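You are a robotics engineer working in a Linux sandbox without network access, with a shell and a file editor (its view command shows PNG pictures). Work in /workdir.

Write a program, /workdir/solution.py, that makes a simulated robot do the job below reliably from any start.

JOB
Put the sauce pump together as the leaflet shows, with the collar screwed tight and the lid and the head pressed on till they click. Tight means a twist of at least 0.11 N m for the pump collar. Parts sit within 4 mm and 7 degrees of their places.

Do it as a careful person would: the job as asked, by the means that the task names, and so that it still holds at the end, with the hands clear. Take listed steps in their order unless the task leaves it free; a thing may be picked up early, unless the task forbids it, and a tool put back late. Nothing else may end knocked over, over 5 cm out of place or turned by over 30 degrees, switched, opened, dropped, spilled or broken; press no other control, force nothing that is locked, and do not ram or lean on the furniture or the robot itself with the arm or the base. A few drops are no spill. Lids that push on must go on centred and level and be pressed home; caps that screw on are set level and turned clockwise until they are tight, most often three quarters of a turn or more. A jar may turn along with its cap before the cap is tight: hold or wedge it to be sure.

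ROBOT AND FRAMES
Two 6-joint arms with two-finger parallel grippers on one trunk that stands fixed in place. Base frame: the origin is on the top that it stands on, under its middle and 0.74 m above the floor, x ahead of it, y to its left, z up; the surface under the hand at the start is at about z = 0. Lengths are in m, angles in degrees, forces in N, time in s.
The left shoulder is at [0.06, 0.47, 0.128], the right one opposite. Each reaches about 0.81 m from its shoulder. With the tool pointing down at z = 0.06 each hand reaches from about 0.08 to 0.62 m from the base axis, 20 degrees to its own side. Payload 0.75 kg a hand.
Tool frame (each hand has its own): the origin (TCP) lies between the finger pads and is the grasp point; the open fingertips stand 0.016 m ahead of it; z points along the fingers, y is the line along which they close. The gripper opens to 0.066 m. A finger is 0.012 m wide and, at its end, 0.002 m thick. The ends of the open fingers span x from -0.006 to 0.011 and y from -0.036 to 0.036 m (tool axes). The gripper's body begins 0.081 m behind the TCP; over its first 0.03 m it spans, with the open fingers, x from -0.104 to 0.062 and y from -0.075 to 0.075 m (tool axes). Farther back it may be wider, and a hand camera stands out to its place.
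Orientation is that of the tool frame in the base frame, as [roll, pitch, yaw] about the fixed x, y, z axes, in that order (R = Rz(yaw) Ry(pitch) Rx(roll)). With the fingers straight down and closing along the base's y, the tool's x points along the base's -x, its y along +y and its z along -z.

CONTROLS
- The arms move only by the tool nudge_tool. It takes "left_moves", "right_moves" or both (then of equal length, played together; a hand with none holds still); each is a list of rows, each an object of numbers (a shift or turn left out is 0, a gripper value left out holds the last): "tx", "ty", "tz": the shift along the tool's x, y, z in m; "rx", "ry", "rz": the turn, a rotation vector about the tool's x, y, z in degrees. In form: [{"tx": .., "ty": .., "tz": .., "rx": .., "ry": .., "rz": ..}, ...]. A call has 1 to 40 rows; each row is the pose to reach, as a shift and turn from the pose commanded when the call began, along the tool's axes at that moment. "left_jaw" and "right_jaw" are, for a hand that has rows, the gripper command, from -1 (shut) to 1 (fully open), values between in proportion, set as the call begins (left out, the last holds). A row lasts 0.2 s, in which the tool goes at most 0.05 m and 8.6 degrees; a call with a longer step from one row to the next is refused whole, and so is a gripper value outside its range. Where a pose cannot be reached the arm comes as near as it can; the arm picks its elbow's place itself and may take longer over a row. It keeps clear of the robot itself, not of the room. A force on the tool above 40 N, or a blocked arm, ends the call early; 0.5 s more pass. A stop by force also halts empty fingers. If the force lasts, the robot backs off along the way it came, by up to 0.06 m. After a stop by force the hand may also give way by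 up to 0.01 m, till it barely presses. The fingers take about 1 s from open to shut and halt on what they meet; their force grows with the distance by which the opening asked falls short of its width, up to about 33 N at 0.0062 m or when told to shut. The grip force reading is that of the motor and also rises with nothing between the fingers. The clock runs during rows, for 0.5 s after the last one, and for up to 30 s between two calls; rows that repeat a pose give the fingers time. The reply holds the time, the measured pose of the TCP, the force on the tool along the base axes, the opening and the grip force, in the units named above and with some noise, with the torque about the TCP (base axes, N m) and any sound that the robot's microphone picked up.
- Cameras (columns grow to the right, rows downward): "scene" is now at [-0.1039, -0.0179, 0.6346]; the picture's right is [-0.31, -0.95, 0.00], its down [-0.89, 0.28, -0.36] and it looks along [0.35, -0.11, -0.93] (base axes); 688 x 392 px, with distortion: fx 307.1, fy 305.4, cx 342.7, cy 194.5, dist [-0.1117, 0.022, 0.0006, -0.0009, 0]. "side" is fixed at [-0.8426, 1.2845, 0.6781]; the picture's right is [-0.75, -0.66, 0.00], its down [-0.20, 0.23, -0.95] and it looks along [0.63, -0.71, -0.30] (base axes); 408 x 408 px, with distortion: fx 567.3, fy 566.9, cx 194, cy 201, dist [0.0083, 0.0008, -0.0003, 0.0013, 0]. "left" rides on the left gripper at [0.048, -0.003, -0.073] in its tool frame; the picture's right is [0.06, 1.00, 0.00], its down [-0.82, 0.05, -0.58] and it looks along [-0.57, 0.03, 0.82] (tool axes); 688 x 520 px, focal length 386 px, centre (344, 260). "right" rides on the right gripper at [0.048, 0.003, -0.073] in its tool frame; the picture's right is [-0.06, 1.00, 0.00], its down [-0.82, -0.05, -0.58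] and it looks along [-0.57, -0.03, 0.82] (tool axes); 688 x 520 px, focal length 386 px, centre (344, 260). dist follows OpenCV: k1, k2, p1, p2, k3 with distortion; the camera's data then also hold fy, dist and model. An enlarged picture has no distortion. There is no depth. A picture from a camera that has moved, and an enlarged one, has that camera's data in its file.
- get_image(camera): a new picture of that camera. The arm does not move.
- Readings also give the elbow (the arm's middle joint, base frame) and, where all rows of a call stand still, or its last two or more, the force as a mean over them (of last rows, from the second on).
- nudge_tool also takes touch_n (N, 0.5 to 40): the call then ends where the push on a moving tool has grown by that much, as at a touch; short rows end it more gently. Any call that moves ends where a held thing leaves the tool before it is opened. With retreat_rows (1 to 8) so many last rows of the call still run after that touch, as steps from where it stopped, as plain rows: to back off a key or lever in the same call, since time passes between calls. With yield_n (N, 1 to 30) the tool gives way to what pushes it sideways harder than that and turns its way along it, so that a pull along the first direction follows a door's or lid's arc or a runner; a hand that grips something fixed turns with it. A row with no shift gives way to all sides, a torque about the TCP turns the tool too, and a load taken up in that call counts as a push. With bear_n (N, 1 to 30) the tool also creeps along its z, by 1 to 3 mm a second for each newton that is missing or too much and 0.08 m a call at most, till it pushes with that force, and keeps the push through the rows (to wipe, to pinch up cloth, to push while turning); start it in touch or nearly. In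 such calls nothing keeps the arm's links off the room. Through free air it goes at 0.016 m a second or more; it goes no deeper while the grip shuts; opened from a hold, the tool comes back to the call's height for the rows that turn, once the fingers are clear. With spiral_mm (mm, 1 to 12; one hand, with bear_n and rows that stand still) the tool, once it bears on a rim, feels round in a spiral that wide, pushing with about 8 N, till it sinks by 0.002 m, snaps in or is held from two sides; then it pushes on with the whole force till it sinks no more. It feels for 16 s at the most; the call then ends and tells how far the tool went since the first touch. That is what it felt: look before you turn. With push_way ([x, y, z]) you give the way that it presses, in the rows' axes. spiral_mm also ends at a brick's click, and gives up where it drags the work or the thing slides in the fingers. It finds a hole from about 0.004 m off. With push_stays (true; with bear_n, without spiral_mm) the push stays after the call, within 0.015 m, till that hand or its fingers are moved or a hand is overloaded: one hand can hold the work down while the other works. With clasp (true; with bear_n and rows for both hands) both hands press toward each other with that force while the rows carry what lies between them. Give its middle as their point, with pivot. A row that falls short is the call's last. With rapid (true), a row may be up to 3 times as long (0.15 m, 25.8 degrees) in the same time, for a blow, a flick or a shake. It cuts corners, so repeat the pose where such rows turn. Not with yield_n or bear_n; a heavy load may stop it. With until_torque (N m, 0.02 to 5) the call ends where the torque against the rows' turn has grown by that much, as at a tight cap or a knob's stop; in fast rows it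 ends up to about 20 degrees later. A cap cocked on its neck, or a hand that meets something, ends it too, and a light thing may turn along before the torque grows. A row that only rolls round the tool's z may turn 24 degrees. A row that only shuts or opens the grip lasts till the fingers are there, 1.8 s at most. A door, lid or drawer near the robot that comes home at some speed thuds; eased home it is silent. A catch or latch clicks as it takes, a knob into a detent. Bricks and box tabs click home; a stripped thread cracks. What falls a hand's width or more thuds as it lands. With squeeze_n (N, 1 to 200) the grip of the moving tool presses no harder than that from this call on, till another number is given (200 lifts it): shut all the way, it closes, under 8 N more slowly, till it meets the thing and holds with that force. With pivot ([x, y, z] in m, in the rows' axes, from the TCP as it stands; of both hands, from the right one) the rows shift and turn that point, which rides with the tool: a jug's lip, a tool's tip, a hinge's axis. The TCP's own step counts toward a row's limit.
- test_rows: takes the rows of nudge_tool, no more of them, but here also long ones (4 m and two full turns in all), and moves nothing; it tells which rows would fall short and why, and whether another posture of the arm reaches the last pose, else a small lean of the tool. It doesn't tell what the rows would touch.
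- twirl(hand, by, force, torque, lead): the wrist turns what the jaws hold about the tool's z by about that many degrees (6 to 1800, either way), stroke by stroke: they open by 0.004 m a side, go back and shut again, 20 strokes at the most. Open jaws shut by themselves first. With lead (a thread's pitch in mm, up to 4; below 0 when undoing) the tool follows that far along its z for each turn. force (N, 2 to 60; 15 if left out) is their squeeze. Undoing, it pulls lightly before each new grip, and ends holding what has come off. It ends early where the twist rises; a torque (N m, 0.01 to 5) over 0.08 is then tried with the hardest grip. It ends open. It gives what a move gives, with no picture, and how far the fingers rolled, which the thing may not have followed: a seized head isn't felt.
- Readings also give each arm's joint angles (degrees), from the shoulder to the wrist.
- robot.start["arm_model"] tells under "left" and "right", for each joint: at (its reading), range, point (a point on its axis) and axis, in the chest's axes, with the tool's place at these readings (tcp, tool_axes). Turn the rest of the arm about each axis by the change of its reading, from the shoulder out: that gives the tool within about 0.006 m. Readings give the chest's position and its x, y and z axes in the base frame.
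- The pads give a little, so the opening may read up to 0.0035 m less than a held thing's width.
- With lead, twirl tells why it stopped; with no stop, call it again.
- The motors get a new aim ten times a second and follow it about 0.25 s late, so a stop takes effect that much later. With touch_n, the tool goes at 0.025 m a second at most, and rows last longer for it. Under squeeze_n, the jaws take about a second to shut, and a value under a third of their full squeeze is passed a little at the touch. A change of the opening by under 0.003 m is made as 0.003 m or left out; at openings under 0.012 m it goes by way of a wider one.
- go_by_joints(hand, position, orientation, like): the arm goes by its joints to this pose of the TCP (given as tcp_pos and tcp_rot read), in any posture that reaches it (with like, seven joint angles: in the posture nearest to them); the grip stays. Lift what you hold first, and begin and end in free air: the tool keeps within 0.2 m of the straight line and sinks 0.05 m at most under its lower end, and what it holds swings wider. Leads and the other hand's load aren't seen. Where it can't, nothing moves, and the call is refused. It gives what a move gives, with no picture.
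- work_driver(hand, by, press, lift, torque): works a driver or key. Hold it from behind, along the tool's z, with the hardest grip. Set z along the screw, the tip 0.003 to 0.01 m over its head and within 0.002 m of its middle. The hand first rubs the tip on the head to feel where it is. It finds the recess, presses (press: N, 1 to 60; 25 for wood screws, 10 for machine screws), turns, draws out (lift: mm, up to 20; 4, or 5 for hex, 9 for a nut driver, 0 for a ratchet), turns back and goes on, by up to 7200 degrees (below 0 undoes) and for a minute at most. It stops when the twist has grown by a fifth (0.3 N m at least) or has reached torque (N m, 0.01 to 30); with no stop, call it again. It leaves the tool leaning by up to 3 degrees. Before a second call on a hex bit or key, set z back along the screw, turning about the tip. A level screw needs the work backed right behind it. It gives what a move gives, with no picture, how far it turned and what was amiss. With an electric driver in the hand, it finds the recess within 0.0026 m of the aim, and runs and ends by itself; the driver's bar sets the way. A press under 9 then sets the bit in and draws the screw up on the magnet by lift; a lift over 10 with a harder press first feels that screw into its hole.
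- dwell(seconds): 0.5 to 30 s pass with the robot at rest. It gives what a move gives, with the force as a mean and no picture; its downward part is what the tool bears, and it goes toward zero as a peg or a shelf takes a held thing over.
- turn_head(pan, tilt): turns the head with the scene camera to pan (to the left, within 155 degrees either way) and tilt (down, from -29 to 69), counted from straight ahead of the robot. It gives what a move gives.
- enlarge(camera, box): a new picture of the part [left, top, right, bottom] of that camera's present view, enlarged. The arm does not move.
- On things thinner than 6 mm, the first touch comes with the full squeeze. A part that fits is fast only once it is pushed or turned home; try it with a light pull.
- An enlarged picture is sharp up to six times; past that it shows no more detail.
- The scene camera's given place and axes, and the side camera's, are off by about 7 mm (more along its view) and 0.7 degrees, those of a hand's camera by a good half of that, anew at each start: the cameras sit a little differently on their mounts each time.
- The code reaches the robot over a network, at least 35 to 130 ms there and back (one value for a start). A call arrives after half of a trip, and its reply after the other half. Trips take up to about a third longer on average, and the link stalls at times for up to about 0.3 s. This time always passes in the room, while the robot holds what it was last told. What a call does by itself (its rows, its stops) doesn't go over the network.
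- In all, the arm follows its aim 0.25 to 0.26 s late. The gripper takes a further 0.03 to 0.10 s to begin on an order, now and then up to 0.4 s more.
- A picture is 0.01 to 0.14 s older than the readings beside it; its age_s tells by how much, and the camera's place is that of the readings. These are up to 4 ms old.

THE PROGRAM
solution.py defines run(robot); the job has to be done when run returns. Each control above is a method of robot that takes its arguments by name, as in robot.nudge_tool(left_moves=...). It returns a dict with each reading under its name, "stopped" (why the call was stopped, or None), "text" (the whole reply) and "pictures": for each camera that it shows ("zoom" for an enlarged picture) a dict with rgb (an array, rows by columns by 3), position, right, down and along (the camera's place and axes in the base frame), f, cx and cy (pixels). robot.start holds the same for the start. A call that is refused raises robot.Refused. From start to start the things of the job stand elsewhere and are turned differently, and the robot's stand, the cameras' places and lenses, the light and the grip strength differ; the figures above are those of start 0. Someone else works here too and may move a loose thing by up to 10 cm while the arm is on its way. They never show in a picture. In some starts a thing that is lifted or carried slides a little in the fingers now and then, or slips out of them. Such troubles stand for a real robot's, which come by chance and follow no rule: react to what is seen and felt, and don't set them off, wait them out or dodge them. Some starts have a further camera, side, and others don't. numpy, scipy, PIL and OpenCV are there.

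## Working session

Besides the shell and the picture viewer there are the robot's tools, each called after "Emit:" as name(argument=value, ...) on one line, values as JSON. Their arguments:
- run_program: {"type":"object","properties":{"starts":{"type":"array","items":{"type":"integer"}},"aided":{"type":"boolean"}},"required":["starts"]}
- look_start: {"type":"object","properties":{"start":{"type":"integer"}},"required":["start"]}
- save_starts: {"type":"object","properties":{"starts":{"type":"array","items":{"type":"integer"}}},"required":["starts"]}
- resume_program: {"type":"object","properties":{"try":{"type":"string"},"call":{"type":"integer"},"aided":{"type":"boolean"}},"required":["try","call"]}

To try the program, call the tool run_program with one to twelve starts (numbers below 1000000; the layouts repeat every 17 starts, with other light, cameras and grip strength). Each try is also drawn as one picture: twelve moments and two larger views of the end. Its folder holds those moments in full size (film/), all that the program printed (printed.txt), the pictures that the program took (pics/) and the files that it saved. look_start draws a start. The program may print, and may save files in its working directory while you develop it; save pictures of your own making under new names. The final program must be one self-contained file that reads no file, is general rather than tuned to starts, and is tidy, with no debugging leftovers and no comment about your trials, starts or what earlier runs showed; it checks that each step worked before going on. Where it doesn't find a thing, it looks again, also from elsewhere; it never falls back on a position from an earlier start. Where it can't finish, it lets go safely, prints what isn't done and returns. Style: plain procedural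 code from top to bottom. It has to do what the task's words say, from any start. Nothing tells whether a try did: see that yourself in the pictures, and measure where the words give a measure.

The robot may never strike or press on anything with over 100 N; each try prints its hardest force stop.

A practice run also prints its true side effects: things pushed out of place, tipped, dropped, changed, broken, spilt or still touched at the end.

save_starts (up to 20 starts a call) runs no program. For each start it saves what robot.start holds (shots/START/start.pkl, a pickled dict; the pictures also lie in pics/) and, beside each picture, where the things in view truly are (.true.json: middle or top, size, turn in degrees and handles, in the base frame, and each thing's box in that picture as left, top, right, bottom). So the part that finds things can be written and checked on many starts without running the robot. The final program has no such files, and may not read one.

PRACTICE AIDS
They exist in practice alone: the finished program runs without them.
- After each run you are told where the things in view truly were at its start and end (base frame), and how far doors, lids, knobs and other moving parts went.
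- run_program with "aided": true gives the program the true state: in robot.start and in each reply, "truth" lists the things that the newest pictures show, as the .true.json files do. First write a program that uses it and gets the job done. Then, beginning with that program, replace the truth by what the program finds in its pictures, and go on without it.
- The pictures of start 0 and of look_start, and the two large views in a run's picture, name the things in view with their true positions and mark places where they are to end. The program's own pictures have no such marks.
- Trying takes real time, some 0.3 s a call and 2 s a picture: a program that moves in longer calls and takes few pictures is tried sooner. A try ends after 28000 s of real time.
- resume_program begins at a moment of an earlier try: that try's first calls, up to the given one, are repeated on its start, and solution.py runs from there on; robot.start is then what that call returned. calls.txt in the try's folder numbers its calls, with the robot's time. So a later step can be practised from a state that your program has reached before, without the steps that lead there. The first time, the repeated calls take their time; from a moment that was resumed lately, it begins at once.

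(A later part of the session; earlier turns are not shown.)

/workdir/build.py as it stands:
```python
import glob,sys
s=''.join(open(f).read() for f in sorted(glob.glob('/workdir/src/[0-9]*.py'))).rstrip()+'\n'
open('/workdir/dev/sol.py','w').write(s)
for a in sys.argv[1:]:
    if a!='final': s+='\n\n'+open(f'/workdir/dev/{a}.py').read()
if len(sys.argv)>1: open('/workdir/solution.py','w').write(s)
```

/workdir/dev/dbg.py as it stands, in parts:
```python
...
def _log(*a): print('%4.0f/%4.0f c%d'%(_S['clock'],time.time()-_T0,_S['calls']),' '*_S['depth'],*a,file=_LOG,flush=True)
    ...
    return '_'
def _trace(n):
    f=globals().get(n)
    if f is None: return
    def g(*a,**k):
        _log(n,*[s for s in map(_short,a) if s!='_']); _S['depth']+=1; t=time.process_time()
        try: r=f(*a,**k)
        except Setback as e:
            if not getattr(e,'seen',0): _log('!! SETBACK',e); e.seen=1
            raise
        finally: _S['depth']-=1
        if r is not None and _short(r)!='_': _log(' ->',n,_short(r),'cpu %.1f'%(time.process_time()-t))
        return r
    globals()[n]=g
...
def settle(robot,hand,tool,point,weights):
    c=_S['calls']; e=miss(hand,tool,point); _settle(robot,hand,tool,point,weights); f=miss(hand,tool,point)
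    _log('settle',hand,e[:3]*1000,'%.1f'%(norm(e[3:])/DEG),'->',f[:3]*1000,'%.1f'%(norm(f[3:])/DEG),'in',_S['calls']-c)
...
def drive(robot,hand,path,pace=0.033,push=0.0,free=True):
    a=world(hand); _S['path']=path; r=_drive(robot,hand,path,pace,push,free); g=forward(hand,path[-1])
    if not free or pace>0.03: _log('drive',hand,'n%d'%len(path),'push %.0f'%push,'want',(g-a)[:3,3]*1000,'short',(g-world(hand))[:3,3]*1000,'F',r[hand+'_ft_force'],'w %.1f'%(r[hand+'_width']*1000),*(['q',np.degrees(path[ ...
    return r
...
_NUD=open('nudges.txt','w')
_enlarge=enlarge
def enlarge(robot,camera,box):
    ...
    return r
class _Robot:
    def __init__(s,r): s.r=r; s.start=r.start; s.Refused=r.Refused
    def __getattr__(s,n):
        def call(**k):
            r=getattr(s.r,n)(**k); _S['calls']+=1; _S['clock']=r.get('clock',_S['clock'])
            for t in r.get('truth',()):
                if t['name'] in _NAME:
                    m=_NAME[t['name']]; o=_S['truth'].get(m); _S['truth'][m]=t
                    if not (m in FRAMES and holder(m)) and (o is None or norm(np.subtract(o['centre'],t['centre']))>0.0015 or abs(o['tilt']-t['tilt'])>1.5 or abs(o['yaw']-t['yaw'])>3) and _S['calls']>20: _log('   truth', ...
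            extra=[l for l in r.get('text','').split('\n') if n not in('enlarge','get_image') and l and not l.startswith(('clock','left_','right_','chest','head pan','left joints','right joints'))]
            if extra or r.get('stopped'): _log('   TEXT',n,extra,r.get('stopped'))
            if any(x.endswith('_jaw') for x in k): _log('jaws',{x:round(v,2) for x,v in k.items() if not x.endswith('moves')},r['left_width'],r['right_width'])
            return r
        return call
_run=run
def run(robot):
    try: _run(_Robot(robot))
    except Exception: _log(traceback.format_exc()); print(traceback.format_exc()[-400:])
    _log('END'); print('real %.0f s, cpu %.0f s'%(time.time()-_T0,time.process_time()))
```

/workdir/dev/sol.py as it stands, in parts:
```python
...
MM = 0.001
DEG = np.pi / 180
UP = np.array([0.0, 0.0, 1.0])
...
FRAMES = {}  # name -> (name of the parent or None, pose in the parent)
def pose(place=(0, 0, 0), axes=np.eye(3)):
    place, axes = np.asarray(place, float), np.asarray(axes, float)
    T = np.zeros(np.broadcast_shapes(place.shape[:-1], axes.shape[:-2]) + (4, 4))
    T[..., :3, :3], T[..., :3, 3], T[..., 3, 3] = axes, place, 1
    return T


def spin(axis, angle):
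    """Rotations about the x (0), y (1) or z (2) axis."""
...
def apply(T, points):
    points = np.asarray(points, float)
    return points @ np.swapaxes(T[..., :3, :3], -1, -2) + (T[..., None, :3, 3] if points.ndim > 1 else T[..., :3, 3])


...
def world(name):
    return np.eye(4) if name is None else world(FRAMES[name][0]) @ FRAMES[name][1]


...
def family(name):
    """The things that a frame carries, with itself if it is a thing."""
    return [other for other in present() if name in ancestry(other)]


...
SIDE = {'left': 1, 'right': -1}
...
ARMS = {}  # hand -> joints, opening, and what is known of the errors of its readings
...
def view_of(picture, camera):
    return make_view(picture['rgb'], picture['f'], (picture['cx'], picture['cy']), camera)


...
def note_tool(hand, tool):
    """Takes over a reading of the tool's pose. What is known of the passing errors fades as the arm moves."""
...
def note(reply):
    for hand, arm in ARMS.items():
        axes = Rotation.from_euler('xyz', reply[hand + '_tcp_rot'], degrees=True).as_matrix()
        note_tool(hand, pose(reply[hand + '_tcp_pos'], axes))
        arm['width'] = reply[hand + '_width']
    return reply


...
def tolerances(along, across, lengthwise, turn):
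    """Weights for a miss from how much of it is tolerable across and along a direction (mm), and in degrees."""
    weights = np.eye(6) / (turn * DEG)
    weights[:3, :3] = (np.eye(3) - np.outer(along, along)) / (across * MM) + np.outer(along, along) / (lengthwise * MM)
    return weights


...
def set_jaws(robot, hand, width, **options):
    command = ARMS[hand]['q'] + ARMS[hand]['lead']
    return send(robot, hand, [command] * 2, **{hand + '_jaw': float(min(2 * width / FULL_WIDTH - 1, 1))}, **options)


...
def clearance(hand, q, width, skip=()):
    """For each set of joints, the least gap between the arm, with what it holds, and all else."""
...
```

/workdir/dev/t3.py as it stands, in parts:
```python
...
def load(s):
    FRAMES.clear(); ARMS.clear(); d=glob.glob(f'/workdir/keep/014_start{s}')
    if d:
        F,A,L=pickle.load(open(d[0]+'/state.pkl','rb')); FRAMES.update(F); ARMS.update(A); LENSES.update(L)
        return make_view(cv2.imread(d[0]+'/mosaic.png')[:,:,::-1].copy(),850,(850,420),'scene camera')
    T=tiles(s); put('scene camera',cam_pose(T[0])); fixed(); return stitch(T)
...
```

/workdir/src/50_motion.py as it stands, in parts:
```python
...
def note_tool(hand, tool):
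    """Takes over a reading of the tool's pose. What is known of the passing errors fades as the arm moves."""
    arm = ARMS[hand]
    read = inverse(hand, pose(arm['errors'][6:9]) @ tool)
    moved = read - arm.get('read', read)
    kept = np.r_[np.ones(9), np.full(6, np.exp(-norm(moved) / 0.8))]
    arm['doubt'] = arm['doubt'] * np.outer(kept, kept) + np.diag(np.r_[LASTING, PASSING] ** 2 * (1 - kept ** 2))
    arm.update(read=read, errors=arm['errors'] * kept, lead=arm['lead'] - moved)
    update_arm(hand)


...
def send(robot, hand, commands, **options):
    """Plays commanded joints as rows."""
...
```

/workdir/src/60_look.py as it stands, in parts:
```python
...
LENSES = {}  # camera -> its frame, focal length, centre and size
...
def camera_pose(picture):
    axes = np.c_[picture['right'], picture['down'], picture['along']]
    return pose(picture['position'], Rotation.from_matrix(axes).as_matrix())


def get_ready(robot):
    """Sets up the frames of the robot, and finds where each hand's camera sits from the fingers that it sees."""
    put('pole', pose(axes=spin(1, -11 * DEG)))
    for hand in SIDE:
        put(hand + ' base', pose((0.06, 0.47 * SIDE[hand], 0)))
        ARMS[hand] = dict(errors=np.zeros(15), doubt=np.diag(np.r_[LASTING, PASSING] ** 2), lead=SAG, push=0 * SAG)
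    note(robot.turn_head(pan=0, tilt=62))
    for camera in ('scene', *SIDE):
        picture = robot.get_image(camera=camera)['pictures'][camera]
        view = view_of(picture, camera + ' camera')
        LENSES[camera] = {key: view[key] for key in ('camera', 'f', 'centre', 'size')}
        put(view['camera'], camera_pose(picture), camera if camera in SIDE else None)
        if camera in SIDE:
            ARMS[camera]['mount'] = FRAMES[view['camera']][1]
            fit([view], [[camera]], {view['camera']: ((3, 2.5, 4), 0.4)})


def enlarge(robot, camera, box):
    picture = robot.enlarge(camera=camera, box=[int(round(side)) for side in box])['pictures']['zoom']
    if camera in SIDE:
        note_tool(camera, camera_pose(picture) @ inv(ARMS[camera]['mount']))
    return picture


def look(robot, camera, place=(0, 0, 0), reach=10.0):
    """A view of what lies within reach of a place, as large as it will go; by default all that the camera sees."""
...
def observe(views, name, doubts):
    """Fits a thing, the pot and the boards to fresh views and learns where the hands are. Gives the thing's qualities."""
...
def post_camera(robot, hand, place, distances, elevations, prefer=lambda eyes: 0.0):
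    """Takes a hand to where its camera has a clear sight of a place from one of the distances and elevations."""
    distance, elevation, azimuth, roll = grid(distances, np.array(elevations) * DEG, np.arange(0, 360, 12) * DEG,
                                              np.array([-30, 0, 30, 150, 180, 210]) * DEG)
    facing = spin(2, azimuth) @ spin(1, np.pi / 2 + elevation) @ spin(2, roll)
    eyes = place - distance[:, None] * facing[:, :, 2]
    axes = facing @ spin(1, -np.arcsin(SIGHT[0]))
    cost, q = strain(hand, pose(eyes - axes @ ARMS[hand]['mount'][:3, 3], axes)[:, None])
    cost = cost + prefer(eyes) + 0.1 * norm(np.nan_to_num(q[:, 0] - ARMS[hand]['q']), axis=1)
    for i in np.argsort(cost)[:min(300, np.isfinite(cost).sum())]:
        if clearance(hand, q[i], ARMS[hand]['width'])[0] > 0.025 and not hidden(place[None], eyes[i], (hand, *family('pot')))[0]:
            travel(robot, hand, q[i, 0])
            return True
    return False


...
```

```bash
cd /workdir && grep -n PICTURE runs/016_start*/nudges.txt | head -20; sed -n '1,50p' runs/016_start13/nudges.txt; cut -c1-200 runs/016_start5/log.txt | sed -n '/insert barrel/,/Traceback/p'; cut -c1-200 runs/016_start1/log.txt | sed -n '/close_on/,/Traceback/p'
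```

```text
runs/016_start1/nudges.txt:1:right c19 PICTURE moved [-0.9 -1.2  0.1]  0.00 -0.33  0.32  0.01 -0.08 -0.04
runs/016_start13/nudges.txt:1:left c17 PICTURE moved [-0.5 -0.4  0.3] -0.19  0.00 -0.05  0.19 -0.06 -0.18
runs/016_start13/nudges.txt:2:right c19 PICTURE moved [ 1.6 -0.7 -0.8] -0.27 -0.03  0.16 -0.03 -0.08 -0.26
runs/016_start13/nudges.txt:3:left c32 PICTURE moved [-0.3 -0.5 -0.2] -0.14  0.05 -0.01  0.08 -0.05 -0.17
runs/016_start13/nudges.txt:8:left c46 PICTURE moved [-0.6  0.1  0.1] -0.11 -0.09  0.14  0.10 -0.10 -0.07
runs/016_start13/nudges.txt:9:right c47 PICTURE moved [ 1.5  0.1 -2.2] -0.11  0.36  0.07  0.12 -0.26 -0.62
runs/016_start13/nudges.txt:12:left c52 PICTURE moved [-0.7 -0.   0.2] -0.12 -0.01 -0.03  0.10  0.06 -0.10
runs/016_start13/nudges.txt:13:right c53 PICTURE moved [ 2.1 -0.6 -2.1] -0.34  0.45 -0.07 -0.04  0.11 -0.50
runs/016_start13/nudges.txt:22:left c63 PICTURE moved [-0.7 -0.  -0. ] -0.13 -0.05  0.10  0.10 -0.07 -0.14
runs/016_start13/nudges.txt:23:right c64 PICTURE moved [ 2.1 -0.3 -1.8] -0.29  0.42 -0.06  0.05  0.02 -0.51
runs/016_start13/nudges.txt:33:left c83 PICTURE moved [-0.8 -0.2 -0. ] -0.15 -0.01  0.02  0.12 -0.02 -0.12
runs/016_start13/nudges.txt:34:right c84 PICTURE moved [ 2.1 -0.9 -1.8] -0.41  0.36 -0.03 -0.05  0.17 -0.52
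runs/016_start13/nudges.txt:35:right c97 PICTURE moved [ 1.2 -1.  -1. ] -0.27  0.02  0.17  0.03 -0.12 -0.23
runs/016_start13/nudges.txt:37:right c102 PICTURE moved [ 1.1 -1.2 -0.2] -0.28 -0.11  0.16  0.05 -0.09 -0.34
runs/016_start13/nudges.txt:39:right c106 PICTURE moved [ 1.  -0.9 -0.6] -0.21  0.00  0.10 -0.00 -0.04 -0.24
runs/016_start13/nudges.txt:40:right c110 PICTURE moved [ 1.7 -0.6 -0.3] -0.22 -0.02  0.09  0.00  0.02 -0.22
runs/016_start13/nudges.txt:41:left c111 PICTURE moved [-0.8 -0.4  0.3] -0.16 -0.03 -0.02  0.05 -0.07 -0.09
runs/016_start13/nudges.txt:42:right c114 PICTURE moved [ 1.8 -0.7 -0.5] -0.21 -0.05  0.16 -0.04 -0.04 -0.24
runs/016_start13/nudges.txt:43:left c115 PICTURE moved [-0.5 -0.3  0.3] -0.18 -0.04 -0.05  0.20 -0.07 -0.29
runs/016_start13/nudges.txt:52:right c125 PICTURE moved [ 1.6 -1.2 -0.4] -0.24 -0.19  0.34  0.04 -0.11 -0.20
left c17 PICTURE moved [-0.5 -0.4  0.3] -0.19  0.00 -0.05  0.19 -0.06 -0.18
right c19 PICTURE moved [ 1.6 -0.7 -0.8] -0.27 -0.03  0.16 -0.03 -0.08 -0.26
left c32 PICTURE moved [-0.3 -0.5 -0.2] -0.14  0.05 -0.01  0.08 -0.05 -0.17
left c34 [ 0.3 -3.9 -5.8] -> [1.4 0.7 0.9] | lead -0.22  0.36  0.17 | want -0.96  0.97  0.00  1.08 -1.10 -1.28 | got -0.94  1.06  0.07  0.57 -1.18 -0.70
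left c36 [1.2 1.7 1. ] -> [0.6 1.1 1.3] | lead -0.25  0.48  0.22 | want  0.00  0.00  0.00  0.63  0.14 -0.24 | got -0.09  0.04  0.02  0.48 -0.02 -0.26
left c38 [0.1 1.9 1.5] -> [-0.   0.  -1.1] | lead  0.07  0.15 -0.01 | want  0.00 -0.24  0.00  0.44  0.50 -0.17 | got  0.10 -0.43  0.00  0.25  0.56 -0.08
left c39 [-0.   0.  -1.1] -> [ 0.2  0.3 -0.8] | lead -0.04 -0.48 -0.02 | want  0.00  0.00  0.00 -0.02  0.00  0.14 | got -0.02 -0.02  0.09 -0.11 -0.18 -0.06
left c46 PICTURE moved [-0.6  0.1  0.1] -0.11 -0.09  0.14  0.10 -0.10 -0.07
right c47 PICTURE moved [ 1.5  0.1 -2.2] -0.11  0.36  0.07  0.12 -0.26 -0.62
left c49 [-1.3  1.7 -0.7] -> [ 0.5 -2.   3.9] | lead  0.25 -0.48  0.22 | want  0.00  0.00  0.00 -0.24  0.41  0.15 | got  0.05 -0.10  1.07 -0.38 -0.11  0.23
left c50 [ 0.5 -2.   3.9] -> [ 0.3 -0.9 -1.4] | lead  0.02 -0.04  0.22 | want  0.00 -0.47  0.00  0.03 -0.48 -0.03 | got  0.01 -0.66  0.07 -0.01 -0.32 -0.01
left c52 PICTURE moved [-0.7 -0.   0.2] -0.12 -0.01 -0.03  0.10  0.06 -0.10
right c53 PICTURE moved [ 2.1 -0.6 -2.1] -0.34  0.45 -0.07 -0.04  0.11 -0.50
left c54 [ 0.7 -1.2 -6.3] -> [-1.   1.8 -6.3] | lead  0.13 -0.47  0.02 | want  0.00  0.71  0.00  0.11 -0.32 -0.00 | got  0.10 -0.02  0.03  0.07 -0.82 -0.04
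left c55 [-1.   1.8 -6.3] -> [-0.7 -0.4 -0.1] | lead -0.02  0.48  0.00 | want  0.00  0.71  0.00 -0.16  0.46  0.12 | got  0.02  0.67  0.09 -0.02  0.45  0.04
left c56 [-0.7 -0.4 -0.1] -> [ 0.1  0.8 -0.8] | lead -0.05  0.48 -0.08 | want  0.00  0.00  0.00 -0.19 -0.08  0.10 | got  0.01  0.02 -0.17 -0.27 -0.07  0.09
left c57 [ 0.1  0.8 -0.8] -> [ 0.2  0.6 -0.4] | lead -0.06  0.13 -0.22 | want  0.00  0.00  0.00  0.06  0.17  0.02 | got -0.01  0.06 -0.01 -0.01  0.06 -0.00
left c58 [ 0.2  0.6 -0.4] -> [-0.3 -1.6 -0.2] | lead -0.05  0.07 -0.05 | want  0.00  0.00  0.00  0.08  0.12  0.02 | got  0.03 -0.09  0.20  0.16  0.30  0.05
left c59 [-0.3 -1.6 -0.2] -> [-0.1 -0.4 -1.1] | lead -0.08  0.15  0.22 | want  0.00  0.00  0.00 -0.14 -0.37 -0.01 | got  0.01  0.40 -0.83 -0.11  0.52  0.02
left c60 [-0.1 -0.4 -1.1] -> [-0.2 -0.5 -1.1] | lead -0.08  0.48 -0.22 | want  0.00  0.00  0.00 -0.04 -0.09 -0.02 | got  0.01 -0.02  0.03  0.00 -0.01  0.01
left c61 [-0.2 -0.5 -1.1] -> [-0.2 -0.7 -1. ] | lead -0.09  0.16 -0.10 | want  0.00  0.00  0.00 -0.07 -0.11 -0.02 | got  0.01  0.06 -0.08 -0.01  0.12  0.01
left c63 PICTURE moved [-0.7 -0.  -0. ] -0.13 -0.05  0.10  0.10 -0.07 -0.14
right c64 PICTURE moved [ 2.1 -0.3 -1.8] -0.29  0.42 -0.06  0.05  0.02 -0.51
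left c65 [ 0.5 -0.4 -1. ] -> [-0.2 -0.5 -1. ] | lead  0.04  0.13 -0.08 | want  0.00  0.00  0.00  0.10 -0.13  0.03 | got  0.14  0.06 -0.10 -0.10  0.07  0.15
left c66 [-0.2 -0.5 -1. ] -> [-0.4 -1.2 -0.5] | lead  0.25  0.08  0.04 | want  0.00  0.00  0.00 -0.08 -0.10 -0.00 | got -0.01 -0.05  0.19  0.09 -0.03 -0.01
left c67 [-0.4 -1.2 -0.5] -> [ 0.6 -1.2 -0.6] | lead  0.09  0.13  0.22 | want  0.00  0.00  0.00 -0.14 -0.26 -0.01 | got -0.01  0.04 -0.08 -0.21  0.13 -0.02
left c68 [ 0.6 -1.2 -0.6] -> [ 0.1  2.1 -0.6] | lead  0.08  0.09  0.15 | want  0.00  0.00  0.00  0.08 -0.31  0.01 | got -0.01 -0.14  0.21 -0.01 -0.97  0.05
left c69 [ 0.1  2.1 -0.6] -> [-0.6 -0.4 -0.9] | lead  0.09 -0.48  0.22 | want  0.00  0.00  0.00  0.13  0.47 -0.06 | got  0.02  0.09 -0.17  0.24  0.71 -0.03
left c70 [-0.6 -0.4 -0.9] -> [-0.1  0.6 -0.2] | lead  0.05 -0.23 -0.22 | want  0.00  0.00  0.00 -0.16 -0.08 -0.00 | got  0.01 -0.02  0.15 -0.18 -0.36  0.08
left c71 [-0.1  0.6 -0.2] -> [-0.1 -0.4 -0.5] | lead  0.04 -0.13  0.22 | want  0.00  0.00  0.00 -0.00  0.13 -0.08 | got  0.03  0.06 -0.15 -0.03  0.39  0.04
left c72 [-0.1 -0.4 -0.5] -> [ 0.1  0.2 -0.3] | lead  0.02 -0.19 -0.22 | want  0.00  0.00  0.00 -0.03 -0.11 -0.09 | got -0.04 -0.06  0.13  0.02 -0.27 -0.05
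left c73 [  0.1   0.2 -10.3] -> [-0.3  0.4  0.4] | lead  0.06 -0.08  0.22 | want  0.00  1.16  0.00  0.03 -0.01 -0.09 | got  0.03  1.03  0.34  0.01 -0.46 -0.07
left c83 PICTURE moved [-0.8 -0.2 -0. ] -0.15 -0.01  0.02  0.12 -0.02 -0.12
right c84 PICTURE moved [ 2.1 -0.9 -1.8] -0.41  0.36 -0.03 -0.05  0.17 -0.52
right c97 PICTURE moved [ 1.2 -1.  -1. ] -0.27  0.02  0.17  0.03 -0.12 -0.23
right c101 [ 2.3 -0.6  2.8] -> [ 0.8 -0.7 -0.4] | lead -0.25  0.48  0.22 | want  0.00 -0.43  0.00 -0.74 -0.13  0.65 | got  0.01 -0.49 -0.00 -0.45 -0.21  0.72
right c102 PICTURE moved [ 1.1 -1.2 -0.2] -0.28 -0.11  0.16  0.05 -0.09 -0.34
right c103 [-1.8  0.7  0.5] -> [-0.5 -0.6 -0.5] | lead  0.19 -0.37 -0.08 | want  0.00  0.00  0.00  0.62  0.02 -0.45 | got  0.20 -0.07 -0.10  0.19 -0.01  0.12
right c106 PICTURE moved [ 1.  -0.9 -0.6] -0.21  0.00  0.10 -0.00 -0.04 -0.24
right c110 PICTURE moved [ 1.7 -0.6 -0.3] -0.22 -0.02  0.09  0.00  0.02 -0.22
left c111 PICTURE moved [-0.8 -0.4  0.3] -0.16 -0.03 -0.02  0.05 -0.07 -0.09
right c114 PICTURE moved [ 1.8 -0.7 -0.5] -0.21 -0.05  0.16 -0.04 -0.04 -0.24
left c115 PICTURE moved [-0.5 -0.3  0.3] -0.18 -0.04 -0.05  0.20 -0.07 -0.29
right c116 [-1.6  0.5 -3. ] -> [ 1.7 -0.  -1.7] | lead  0.46 -0.43  0.06 | want  0.00  0.35  0.00  0.20 -0.01  0.68 | got  0.29  0.05  0.18  0.11 -0.11  0.42
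right c117 [ 1.7 -0.  -1.7] -> [ 0.7 -1.8 -1.7] | lead  0.25  0.48  0.22 | want  0.00  0.00  0.00 -0.34 -0.05  0.51 | got -0.08  0.01  0.04 -0.04 -0.36  0.40
right c118 [ 0.7 -1.8 -1.7] -> [ 0.  -2.1 -1.7] | lead  0.16  0.13  0.03 | want  0.00  0.00  0.00 -0.18  0.28  0.04 | got -0.06 -0.03  0.07 -0.02 -0.13  0.04
right c119 [ 0.  -2.1 -1.7] -> [-1.  -0.6 -1.6] | lead  0.14  0.17 -0.04 | want  0.00  0.00  0.00 -0.07  0.36 -0.05 | got -0.03  0.00 -0.03 -0.17  0.24 -0.02
right c120 [-1.  -0.6 -1.6] -> [-0.6 -0.7 -1.7] | lead  0.11  0.14 -0.01 | want  0.00  0.00  0.00  0.15  0.14 -0.05 | got -0.01 -0.01 -0.00  0.08  0.00  0.09
right c121 [-0.6 -0.7 -1.7] -> [-0.5 -0.4 -1.7] | lead  0.08  0.15 -0.01 | want  0.00  0.00  0.00  0.09  0.14 -0.15 | got -0.01  0.06 -0.10  0.01  0.14 -0.00
right c122 [-0.5 -0.4 -1.7] -> [-0.6  0.6 -1.5] | lead  0.08  0.08  0.09 | want  0.00  0.00  0.00  0.09  0.08 -0.16 | got -0.05 -0.08  0.13  0.02  0.04 -0.05
 113/ 115 c98  insert barrel
 117/ 118 c99   drive right n2 push 0 want [-138.6  230.2  118.9] short [-0.8  0.4 -1.5] F [-4.3, -12.9, -9.0] w 27.6 q [68. 17. 53.  1. 96. -6.]
 117/ 118 c99   post_camera left (0.190,0.240) (15,25,35)
 120/ 120 c100    drive left n1 push 0 want [  -8.6 -291.9  -36.5] short [-4.1 -2.6  7.1] F [-5.7, 6.0, -3.2] w 46.2 q [-47.   2.  92. -38.  70.  31.]
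 120/ 120 c100    -> post_camera True cpu 0.0
 120/ 123 c103   obs 13 barrel [88 56 65] | barrel [ 1.7 -0.2  0.3] 0.9 | left [ 1.1  1.4 -1.8] 1.1 | right [ 1.3  0.9 -1.1] 1.0 | pot [ 0.1 -0.3  0. ] 0.0 cpu 0.3
 128/ 128 c108   settle right [ -2.7  -0.  -18.8] 1.4 -> [-1.   0.1  1.6] 0.1 in 5
 128/ 132 c111   obs 14 barrel [84 56 67] | barrel [0.2 0.2 0.4] 0.2 | left [0.3 0.4 0.5] 0.1 | right [0.1 0.3 0.4] 0.3 | pot [ 0.  -0.1  0. ] 0.0 cpu 0.3
 140/ 141 c119   settle right [-0.5 -0.4 -2. ] 0.3 -> [ 0.3 -0.3  0.9] 0.8 in 8
 142/ 142 c120   drive right n1 push 0 want [ 1.2  2.2 -8.9] short [ 0.2  0.4 -5.6] F [-1.5, -3.1, -0.6] w 27.6
 142/ 142 c120   !! SETBACK the barrel does not go in
 142/ 142 c120  Traceback (most recent call last):
  32/  41 c34   close_on left lid 2093
  34/  42 c35    settle left [  0.5   0.9 -34.6] 0.7 -> [-0.1  0.8  1.4] 0.2 in 1
  34/  43 c36    obs 4 lid [61] | lid [-0.2  0.7  0.4] 0.2 | left [-0.1 -1.2  0.3] 0.1 cpu 0.1
  40/  46 c40    settle left [-0.2  2.2  1.4] 0.2 -> [0.3 0.3 0.7] 0.3 in 4
  41/  47 c41    jaws {'left_jaw': -1.0, 'squeeze_n': 200} 0.0389 0.0661
  43/  51 c43   obs 5 lid [30] | lid [ 1.   0.5 -9.1] 3.7 | left [ 0.7  0.8 -1.1] 0.3 cpu 0.1
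  43/  51 c43  insert lid
  46/  52 c44      TEXT nudge_tool ['stopped in row 7 (left hand): the held thing left the tool; the commanded pose is now the measured one'] stopped in row 7 (left hand): the held thing left the tool
  46/  52 c44   !! SETBACK the left arm was stopped: stopped in row 7 (left hand): the held thing left the tool; the commanded pose is now the measured one
  46/  52 c44  Traceback (most recent call last):
```

```bash
cd /workdir && python3 - <<'E'
def sub(f,a,b,c=1):
    s=open(f).read(); assert a in s,(f,a); open(f,'w').write(s.replace(a,b,c))
sub('src/60_look.py','''    picture = robot.enlarge(camera=camera, box=[int(round(side)) for side in box])['pictures']['zoom']
    if camera in SIDE:
        note_tool(camera, camera_pose(picture) @ inv(ARMS[camera]['mount']))
    return picture
''','''    return robot.enlarge(camera=camera, box=[int(round(side)) for side in box])['pictures']['zoom']
''')
sub('src/60_look.py','''            ARMS[camera]['mount'] = FRAMES[view['camera']][1]
''','')
sub('src/60_look.py',"ARMS[hand]['mount'][:3, 3]","FRAMES[hand + ' camera'][1][:3, 3]")
s=open('dev/dbg.py').read()
a=s.index('_enlarge=enlarge'); b=s.index('class _Robot')
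s=s[:a]+s[b:]
s=s.replace("        _log(n,*[s for s in map(_short,a) if s!='_']);","        if n in _SAVE: pickle.dump((FRAMES,ARMS,LENSES),open('s%04d.pkl'%_S['calls'],'wb'))\n        _log(n,*[s for s in map(_short,a) if s!='_']);")
s=s.replace("def _trace(n):","_SAVE='fetch insert screw_collar hand_over install'.split()\ndef _trace(n):")
s=s.replace("    try: _run(_Robot(robot))","    try: globals().get('experiment',_run)(_Robot(robot))")
open('dev/dbg.py','w').write(s)
E
cat > dev/x4.py <<'E'
def experiment(robot):
    F,A,V,n,d=pickle.load(open('/workdir/runs/016_start13/o060.pkl','rb')); FRAMES.update(F); ARMS.update(A)
    for c in ('scene','left','right'):
        v=view_of(robot.get_image(camera=c)['pictures'][c],c+' camera'); LENSES[c]={k:v[k] for k in ('camera','f','centre','size')}
    note(robot.dwell(seconds=0.5)); hand='right'; arm=ARMS[hand]
    place=apply(world('collar'),22*MM*UP)
    def obs():
        observe([look(robot,hand),look(robot,'scene',place,0.1)],'collar',{'collar':((0.5,0.5,2),(1,1,0))}); _log('collar z',world('collar')[2,3]*1000)
    obs()
    a=np.arange(-165,166,15); Q=np.tile(arm['q'],(len(a),1)); Q[:,5]=a*DEG
    gap=clearance(hand,Q,0.06,('collar',)); _log('q',arm['q']/DEG,'gap',gap*1000)
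    def centre():
        z=world(hand)[:3,0]*[1,1,0]
        tool=pose(apply(world('collar'),22*MM*UP),spin(2,np.arctan2(-z[1],-z[0]))@spin(1,np.pi)); settle(robot,hand,tool,0*UP,tolerances(UP,0.7,2,1))
    def roll(deg,n,push=0):
        for i in range(n):
            q=arm['q'].copy(); q[5]+=deg*DEG
            r=drive(robot,hand,[q],0.02,push=push,free=False); t=_S['truth']
            _log('   q6 %.1f'%(arm['q'][5]/DEG),'M',r[hand+'_moment'],'z %.1f'%(world(hand)[2,3]*1000),'collar',t['collar']['centre'],t['collar']['yaw'],t['collar']['tilt'],'lid',t['lid']['yaw'],'pot',t['pot']['yaw'],'ff',r[hand+'_finger_force'])
            if abs(r[hand+'_moment'][2])>0.2: return True
    centre()
    roll(10,2); roll(-10,2)
    for stroke in range(4):
        roll(-45-arm['q'][5]/DEG,1); obs(); centre()
        set_jaws(robot,hand,0,squeeze_n=200)
        if roll(15,6): break
        set_jaws(robot,hand,0.06)
    obs()
E
python3 build.py dbg x4; grep -n -i twirl runs/016_start13/calls.txt; sed -n '474,477p' runs/016_start13/calls.txt
```

```text
477:477 606.3 s twirl
480:480 664.4 s twirl
483:483 724.6 s twirl
474 568.8 s enlarge
475 568.9 s enlarge
476 570.8 s nudge_tool
477 606.3 s twirl
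```

Emit:
resume_program(try="016_start13", call=476, aided=true)

```text
start 13: the program ran to its end; ended at 727 s after 96 calls; force stops 0; side effects: none; picture: runs/017_start13/film.png
truly, at the start (base frame, m): sauce pot middle [0.145, -0.013, 0.059], turned -94.0 degrees; pump barrel middle [0.219, -0.164, 0.073], turned 90.0 degrees; valve ball middle [0.267, -0.311, 0.015], turned -23.0 degrees; pump spring middle [0.143, -0.141, 0.038], turned 170.0 degrees; pump plunger middle [0.138, -0.284, 0.058], turned -88.0 degrees; pot lid middle [0.272, 0.213, 0.028], turned 84.0 degrees; pump collar middle [0.096, 0.228, 0.026], turned 115.0 degrees; pump head middle [0.133, 0.115, 0.024], turned -18.0 degrees; sauce pump works board middle [0.187, -0.242, 0.017], turned -88.0 degrees; label feeder middle [0.176, 0.64, 0.038], turned -90.0 degrees; sauce pump leaflet middle [0.453, -0.007, 0.133], turned -90.0 degrees; sauce pump cap board middle [0.205, 0.17, 0.009], turned -90.0 degrees
truly, at the end (base frame, m): sauce pot middle [0.145, -0.013, 0.059], turned -94.0 degrees; pump barrel middle [0.146, -0.013, 0.094], turned 106.0 degrees; pump spring middle [0.146, -0.013, 0.089], turned -58.0 degrees; pump plunger middle [0.146, -0.014, 0.176], turned 65.0 degrees; pot lid middle [0.145, -0.013, 0.124], turned 55.0 degrees; pump collar middle [0.145, -0.013, 0.152], turned 26.0 degrees; pump head middle [0.133, 0.115, 0.024], turned -19.0 degrees; sauce pump cap board middle [0.205, 0.17, 0.009], turned -90.0 degrees; sauce pump works board middle [0.187, -0.242, 0.017], turned -88.0 degrees; sauce pump leaflet middle [0.453, -0.007, 0.133], turned -90.0 degrees; label feeder middle [0.176, 0.64, 0.038], turned -90.0 degrees
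real 445 s, cpu 3 s
```

```bash
cd /workdir && cut -c1-200 runs/017_start13/log.txt | grep -v -E "truth|drive" | sed 's/ cpu [0-9.]*//' | cut -c11-; cat runs/017_start13/nudges.txt | head -20
```

```text
c6  obs 1 collar [65  0] | collar [-0.  -0.  -0.3] 0.3 | right [ 1.8 -0.7 -0.5] 0.3 | pot [0.  0.1 0. ] 0.0
c6  collar z 137.21835424892367
c6  q [79.3 21.7 73.6  0.4 84.9  4.5] gap [-2.3 -2.3 -2.2 -2.1 -2.1 -2.2 -2.3 -2.3 -2.4 -2.4 -2.4 -2.4 -2.3 -2.3 -2.2 -2.1 -2.1 -2.2 -2.3 -2.3 -2.4 -2.4 -2.4]
c14  settle right [-0.5  1.  -0.4] 0.5 -> [0.3 0.3 1.5] 1.1 in 8
c15     q6 14.2 M [-0.1, 0.06, 0.1] z 156.9 collar [0.145, -0.014, 0.154] 27.0 0 lid 55.0 pot -94.0 ff 0.0
c16     q6 24.1 M [0.08, 0.06, 0.1] z 157.2 collar [0.145, -0.014, 0.154] 27.0 0 lid 55.0 pot -94.0 ff 0.0
c17     q6 14.3 M [-0.12, 0.05, -0.08] z 156.2 collar [0.145, -0.014, 0.154] 27.0 0 lid 55.0 pot -94.0 ff 0.1
c18     q6 4.8 M [-0.1, 0.08, -0.08] z 155.3 collar [0.145, -0.014, 0.154] 27.0 0 lid 55.0 pot -94.0 ff 0.0
c19     q6 -44.3 M [0.08, 0.04, -0.11] z 153.9 collar [0.145, -0.014, 0.154] 27.0 0 lid 55.0 pot -94.0 ff 0.1
c21  obs 2 collar [72 89] | collar [ 0.1  0.2 -0.1] 0.3 | right [ 2.1 -0.  -0.7] 0.2 | pot [0.1 0.1 0. ] 0.0
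c21  collar z 137.16067058407648
c29  settle right [-0.4  1.8  6. ] 0.4 -> [ 0.8  0.1 -0.3] 1.0 in 8
c30  jaws {'right_jaw': -1.0, 'squeeze_n': 200} 0.0553 0.048
c31     q6 -29.9 M [0.04, 0.05, 0.08] z 160.0 collar [0.145, -0.013, 0.155] 13.0 0 lid 55.0 pot -94.0 ff 31.2
c32     q6 -14.9 M [-0.12, 0.08, 0.05] z 161.1 collar [0.145, -0.013, 0.156] -2.0 0 lid 55.0 pot -94.0 ff 31.3
c33     q6 -0.2 M [0.1, 0.07, 0.12] z 161.5 collar [0.146, -0.013, 0.156] -17.0 0 lid 55.0 pot -94.0 ff 31.1
c34     q6 15.0 M [0.09, 0.1, 0.08] z 162.3 collar [0.145, -0.013, 0.156] -32.0 0 lid 55.0 pot -94.0 ff 30.5
c35     q6 30.0 M [0.08, 0.03, 0.13] z 162.5 collar [0.146, -0.013, 0.156] -47.0 0 lid 55.0 pot -94.0 ff 30.9
c36     q6 44.8 M [-0.06, 0.03, 0.09] z 162.9 collar [0.146, -0.013, 0.157] -61.0 1 lid 55.0 pot -94.0 ff 31.4
c37  jaws {'right_jaw': 0.82} 0.0553 0.0601
c38     q6 -44.9 M [0.09, 0.06, -0.08] z 164.3 collar [0.145, -0.013, 0.154] -67.0 0 lid 55.0 pot -94.0 ff 0.1
c40  obs 3 collar [71 87] | collar [-0.1 -0.   0.4] 0.3 | right [ 2.1  0.3 -0.2] 0.3 | pot [ 0.1 -0.1  0. ] 0.0
c40  collar z 137.56509159538965
c48  settle right [-0.1 -1.8 -4.5] 1.9 -> [ 0.4  0.5 -0.1] 1.3 in 8
c49  jaws {'right_jaw': -1.0, 'squeeze_n': 200} 0.0553 0.0471
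c50     q6 -30.2 M [-0.18, 0.09, 0.1] z 159.9 collar [0.145, -0.014, 0.154] -83.0 0 lid 55.0 pot -94.0 ff 31.1
c51     q6 -15.5 M [-0.02, -0.23, 0.11] z 159.8 collar [0.145, -0.014, 0.154] -97.0 0 lid 55.0 pot -94.0 ff 30.9
c52     q6 -1.0 M [-0.38, -0.28, 0.15] z 159.7 collar [0.145, -0.014, 0.154] -112.0 0 lid 55.0 pot -94.0 ff 30.9
c53     q6 13.5 M [-0.07, -0.36, 0.1] z 159.7 collar [0.145, -0.014, 0.154] -126.0 0 lid 55.0 pot -94.0 ff 30.6
c54     q6 27.9 M [-0.39, -0.41, 0.16] z 159.4 collar [0.145, -0.014, 0.154] -141.0 0 lid 55.0 pot -94.0 ff 30.9
c55     q6 42.2 M [-0.7, -0.32, 0.17] z 159.3 collar [0.145, -0.014, 0.154] -155.0 0 lid 55.0 pot -94.0 ff 30.6
c56  jaws {'right_jaw': 0.82} 0.0553 0.0601
c57     q6 -44.5 M [0.07, 0.04, -0.1] z 161.7 collar [0.145, -0.013, 0.154] -155.0 0 lid 55.0 pot -94.0 ff 0.1
c59  obs 4 collar [68 90] | collar [ 0.  -0.1 -1. ] 0.0 | right [ 2.   0.1 -0.8] 0.2 | pot [-0. -0.  0.] 0.0
c59  collar z 136.61458815252237
c67  settle right [ 1.2 -2.8 -2.3] 1.8 -> [ 0.3  0.1 -1.3] 1.8 in 8
c68  jaws {'right_jaw': -1.0, 'squeeze_n': 200} 0.0553 0.0475
c69     q6 -29.7 M [-0.1, 0.35, 0.14] z 160.0 collar [0.145, -0.014, 0.153] -170.0 0 lid 55.0 pot -94.0 ff 31.0
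c70     q6 -15.0 M [0.11, 0.26, 0.12] z 160.1 collar [0.145, -0.014, 0.153] 175.0 0 lid 55.0 pot -94.0 ff 31.0
c71     q6 -0.1 M [-0.11, 0.23, 0.13] z 160.1 collar [0.145, -0.014, 0.153] 160.0 0 lid 55.0 pot -94.0 ff 30.7
c72     q6 14.6 M [-0.09, 0.14, 0.1] z 160.1 collar [0.145, -0.014, 0.153] 145.0 0 lid 55.0 pot -94.0 ff 31.2
c73     q6 29.3 M [-0.14, 0.01, 0.13] z 160.0 collar [0.145, -0.014, 0.153] 131.0 0 lid 55.0 pot -94.0 ff 31.0
c74     q6 44.2 M [-0.1, 0.03, 0.12] z 160.0 collar [0.145, -0.014, 0.153] 116.0 0 lid 55.0 pot -94.0 ff 30.6
c75  jaws {'right_jaw': 0.82} 0.0553 0.0603
c76     q6 -44.6 M [0.08, 0.05, -0.05] z 161.6 collar [0.145, -0.014, 0.153] 116.0 0 lid 55.0 pot -94.0 ff 0.1
c78  obs 5 collar [69 90] | collar [ 0.  -0.1 -0.8] 0.2 | right [ 1.6  0.2 -0.7] 0.2 | pot [ 0.  -0.1  0. ] 0.0
c78  collar z 135.8635013834313
c86  settle right [ 2.9  0.5 -3.1] 1.9 -> [ 0.5 -0.1  0.9] 0.6 in 8
c87  jaws {'right_jaw': -1.0, 'squeeze_n': 200} 0.0553 0.0475
c88     q6 -30.4 M [0.04, 0.08, 0.13] z 157.1 collar [0.145, -0.013, 0.153] 101.0 0 lid 55.0 pot -94.0 ff 31.4
c89     q6 -15.3 M [-0.21, 0.19, 0.1] z 157.0 collar [0.145, -0.013, 0.153] 85.0 0 lid 55.0 pot -94.0 ff 30.7
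c90     q6 -0.5 M [0.25, 0.11, 0.14] z 157.0 collar [0.145, -0.013, 0.152] 71.0 0 lid 55.0 pot -94.0 ff 30.9
c91     q6 14.4 M [0.23, 0.17, 0.11] z 157.1 collar [0.145, -0.013, 0.152] 56.0 0 lid 55.0 pot -94.0 ff 30.7
c92     q6 29.2 M [0.29, 0.16, 0.11] z 157.0 collar [0.145, -0.013, 0.152] 41.0 0 lid 55.0 pot -94.0 ff 30.0
c93     q6 44.2 M [0.18, 0.18, 0.13] z 156.9 collar [0.145, -0.013, 0.152] 26.0 0 lid 55.0 pot -94.0 ff 31.0
c94  jaws {'right_jaw': 0.82} 0.0553 0.0605
c96  obs 6 collar [74 81] | collar [-0.1  0.2 -0.9] 0.4 | right [ 2.5  0.5 -0.4] 1.0 | pot [-0.   0.1  0. ] 0.0
c96  collar z 134.9644519423914
c96  END
right c7 [-0.5  1.  -0.4] -> [ 1.   0.8 -0.8] | lead  0.01 -0.17  0.20 | want  0.00  0.00  0.00  0.18 -0.26 -0.02 | got  0.06 -0.05  0.01  0.30  0.02 -0.16
right c8 [ 1.   0.8 -0.8] -> [ 0.9  0.3 -1.2] | lead -0.05 -0.10  0.07 | want  0.00  0.00  0.00 -0.26 -0.29  0.22 | got  0.01  0.02 -0.11 -0.01 -0.02  0.11
right c9 [ 0.9  0.3 -1.2] -> [ 0.8 -0.5 -2.4] | lead -0.06 -0.12  0.18 | want  0.00  0.00  0.00 -0.26 -0.14  0.12 | got  0.02 -0.07 -0.12 -0.03 -0.11  0.02
right c10 [ 0.8 -0.5 -2.4] -> [-0.  -1.2 -1.2] | lead -0.08 -0.05  0.19 | want  0.00  0.27  0.00 -0.28  0.13  0.12 | got -0.00  0.21 -0.11 -0.20 -0.09 -0.09
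right c11 [-0.  -1.2 -1.2] -> [ 0.1  0.3 -2.1] | lead -0.07  0.48  0.18 | want  0.00  0.00  0.00 -0.08  0.33  0.21 | got -0.04 -0.05 -0.10  0.04  0.54  0.08
right c12 [ 0.1  0.3 -2.1] -> [ 0.2 -1.5 -2.3] | lead -0.03  0.18  0.18 | want  0.00  0.22  0.00 -0.03 -0.07  0.08 | got  0.03  0.06 -0.13  0.06 -0.34  0.01
right c13 [ 0.2 -1.5 -2.3] -> [0.9 1.2 2.3] | lead -0.06  0.48 -0.22 | want  0.00  0.24  0.00 -0.16  0.42  0.11 | got  0.05  0.54  0.05 -0.06  0.81  0.09
right c14 [0.9 1.2 2.3] -> [0.3 0.3 1.5] | lead -0.11  0.48 -0.10 | want  0.00 -0.33  0.00 -0.21 -0.45  0.08 | got -0.05 -0.02 -0.13 -0.03 -0.15 -0.05
right c22 [-0.4  1.8  6. ] -> [-0.6  0.9  0.8] | lead -0.11  0.02 -0.36 | want  0.00 -0.69  0.00  0.20 -0.52 -0.02 | got -0.03 -0.70  0.10  0.05 -0.47  0.07
right c23 [-0.6  0.9  0.8] -> [-0.9 -0.3  1.1] | lead -0.04 -0.48 -0.17 | want  0.00  0.00  0.00  0.22 -0.18 -0.13 | got  0.00 -0.05  0.13 -0.01 -0.51 -0.01
right c24 [-0.9 -0.3  1.1] -> [0.3 0.  0.8] | lead -0.04 -0.10  0.22 | want  0.00  0.00  0.00  0.22  0.17 -0.12 | got  0.05  0.03 -0.10  0.22  0.28  0.03
right c25 [0.3 0.  0.8] -> [0.5 0.3 0.4] | lead -0.08 -0.13  0.17 | want  0.00  0.00  0.00 -0.10  0.02 -0.09 | got -0.01 -0.03 -0.03  0.07  0.13 -0.02
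right c26 [0.5 0.3 0.4] -> [0.5 0.4 0.3] | lead -0.06 -0.11  0.10 | want  0.00  0.00  0.00 -0.14 -0.08 -0.09 | got -0.00 -0.02  0.02  0.00  0.01 -0.00
right c27 [0.5 0.4 0.3] -> [0.5 0.4 0.1] | lead -0.06 -0.08  0.05 | want  0.00  0.00  0.00 -0.13 -0.10 -0.09 | got  0.00 -0.00 -0.03  0.00  0.04  0.00
right c28 [0.5 0.4 0.1] -> [ 0.5  0.3 -0.2] | lead -0.06 -0.08  0.08 | want  0.00  0.00  0.00 -0.13 -0.10 -0.09 | got  0.00 -0.09  0.07 -0.00 -0.13 -0.10
right c29 [ 0.5  0.3 -0.2] -> [ 0.8  0.1 -0.3] | lead -0.06  0.01 -0.01 | want  0.00  0.00  0.00 -0.14 -0.07  0.01 | got  0.03  0.03 -0.07  0.00  0.04 -0.07
right c41 [-0.1 -1.8 -4.5] -> [-0.5 -1.4 -4.2] | lead -0.07  0.18  0.18 | want  0.00  0.57  0.00 -0.03  0.62  0.01 | got  0.06  0.04 -0.02 -0.28  0.12 -0.01
right c42 [-0.5 -1.4 -4.2] -> [-0.3 -0.4  1.7] | lead -0.14  0.48  0.08 | want  0.00  0.54  0.00  0.11  0.53  0.09 | got -0.01  0.73 -0.01  0.02  0.40 -0.03
right c43 [-0.3 -0.4  1.7] -> [-0.1 -0.9  2.4] | lead -0.06  0.48  0.08 | want  0.00  0.00  0.00  0.12  0.14  0.09 | got -0.02  0.11 -0.03  0.14 -0.08 -0.04
right c44 [-0.1 -0.9  2.4] -> [-0.  -0.1  2.3] | lead -0.03  0.04  0.09 | want  0.00 -0.28  0.00  0.03  0.24  0.10 | got  0.02 -0.02  0.01 -0.07  0.22  0.13
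```

```bash
cd /workdir && python3 - <<'E'
def sub(f,a,b,c=1):
    s=open(f).read(); assert a in s,(f,a); open(f,'w').write(s.replace(a,b,c))
sub('src/50_motion.py',"np.exp(-norm(moved) / 0.8)","np.exp(-norm(moved * [1, 1, 1, 0.5, 0.5, 0.03]) / 0.8)")
E
cat > dev/x4.py <<'E'
def experiment(robot):
    F,A,V,n,d=pickle.load(open('/workdir/runs/016_start13/o060.pkl','rb')); FRAMES.update(F); ARMS.update(A)
    for c in ('scene','left','right'):
        v=view_of(robot.get_image(camera=c)['pictures'][c],c+' camera'); LENSES[c]={k:v[k] for k in ('camera','f','centre','size')}
    note(robot.dwell(seconds=0.5)); hand='right'; arm=ARMS[hand]
    place=apply(world('collar'),22*MM*UP)
    def obs():
        observe([look(robot,hand),look(robot,'scene',place,0.1)],'collar',{'collar':((0.5,0.5,2),(1,1,0))}); _log('collar z',world('collar')[2,3]*1000)
    obs()
    a=np.arange(-165,166,15); Q=np.tile(arm['q'],(len(a),1)); Q[:,5]=a*DEG
    gap=clearance(hand,Q,0.06,family('pot')); _log('q',arm['q']/DEG,'gap',gap*1000)
    def centre():
        z=world(hand)[:3,0]*[1,1,0]
        tool=pose(apply(world('lid'),60*MM*UP),spin(2,np.arctan2(-z[1],-z[0]))@spin(1,np.pi)); settle(robot,hand,tool,0*UP,tolerances(UP,0.9,2.5,1.5))
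    def roll(deg,step=8,say=True):
        n=int(abs(deg)/step)+1; c=arm['q']+arm['lead']
        r=send(robot,hand,c+np.linspace(0,deg*DEG,n+1)[1:,None]*np.eye(6)[5]); t=_S['truth']
        if say: _log('   q6 %.1f lag %.2f'%(arm['q'][5]/DEG,arm['lead'][5]/DEG),'M',r[hand+'_moment'],'F',r[hand+'_ft_force'],'z %.1f'%(world(hand)[2,3]*1000),'collar',t['collar']['centre'][2],t['collar']['yaw'],'lid',t['lid']['yaw'],'pot',t['pot']['yaw'])
        return abs(r[hand+'_moment'][2])
    for stroke in range(10):
        roll(-70-arm['q'][5]/DEG,say=False); obs(); centre()
        set_jaws(robot,hand,0,squeeze_n=200)
        drive(robot,hand,[arm['q']],push=7,free=False)
        m=0
        for i in range(10):
            m=roll(14,say=i in (0,9))
            if m>0.21: break
        if m>0.21:
            for i in range(25):
                if roll(2)>0.9: break
            break
        drive(robot,hand,[arm['q']],free=False)
        set_jaws(robot,hand,0.06)
    set_jaws(robot,hand,0.06)
    obs()
E
python3 build.py dbg x4
```

```text
(no output)
```

Emit:
resume_program(try="016_start13", call=476, aided=true)

```text
start 13: the program ran to its end; ended at 749 s after 158 calls; force stops 0; side effects: none; picture: runs/018_start13/film.png
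truly, at the start (base frame, m): sauce pot middle [0.145, -0.013, 0.059], turned -94.0 degrees; pump barrel middle [0.219, -0.164, 0.073], turned 90.0 degrees; valve ball middle [0.267, -0.311, 0.015], turned -23.0 degrees; pump spring middle [0.143, -0.141, 0.038], turned 170.0 degrees; pump plunger middle [0.138, -0.284, 0.058], turned -88.0 degrees; pot lid middle [0.272, 0.213, 0.028], turned 84.0 degrees; pump collar middle [0.096, 0.228, 0.026], turned 115.0 degrees; pump head middle [0.133, 0.115, 0.024], turned -18.0 degrees; sauce pump works board middle [0.187, -0.242, 0.017], turned -88.0 degrees; label feeder middle [0.176, 0.64, 0.038], turned -90.0 degrees; sauce pump leaflet middle [0.453, -0.007, 0.133], turned -90.0 degrees; sauce pump cap board middle [0.205, 0.17, 0.009], turned -90.0 degrees
truly, at the end (base frame, m): sauce pot middle [0.145, -0.014, 0.059], turned -94.0 degrees; pump barrel middle [0.146, -0.014, 0.094], turned 59.0 degrees; pump plunger middle [0.145, -0.015, 0.176], turned 18.0 degrees; pot lid middle [0.145, -0.014, 0.124], turned 8.0 degrees; pump collar middle [0.145, -0.014, 0.148], turned -95.0 degrees; pump head middle [0.133, 0.115, 0.024], turned -19.0 degrees; sauce pump cap board middle [0.205, 0.17, 0.009], turned -90.0 degrees; sauce pump works board middle [0.187, -0.242, 0.017], turned -88.0 degrees; sauce pump leaflet middle [0.453, -0.007, 0.133], turned -90.0 degrees; label feeder middle [0.176, 0.64, 0.038], turned -90.0 degrees
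real 249 s, cpu 5 s
```

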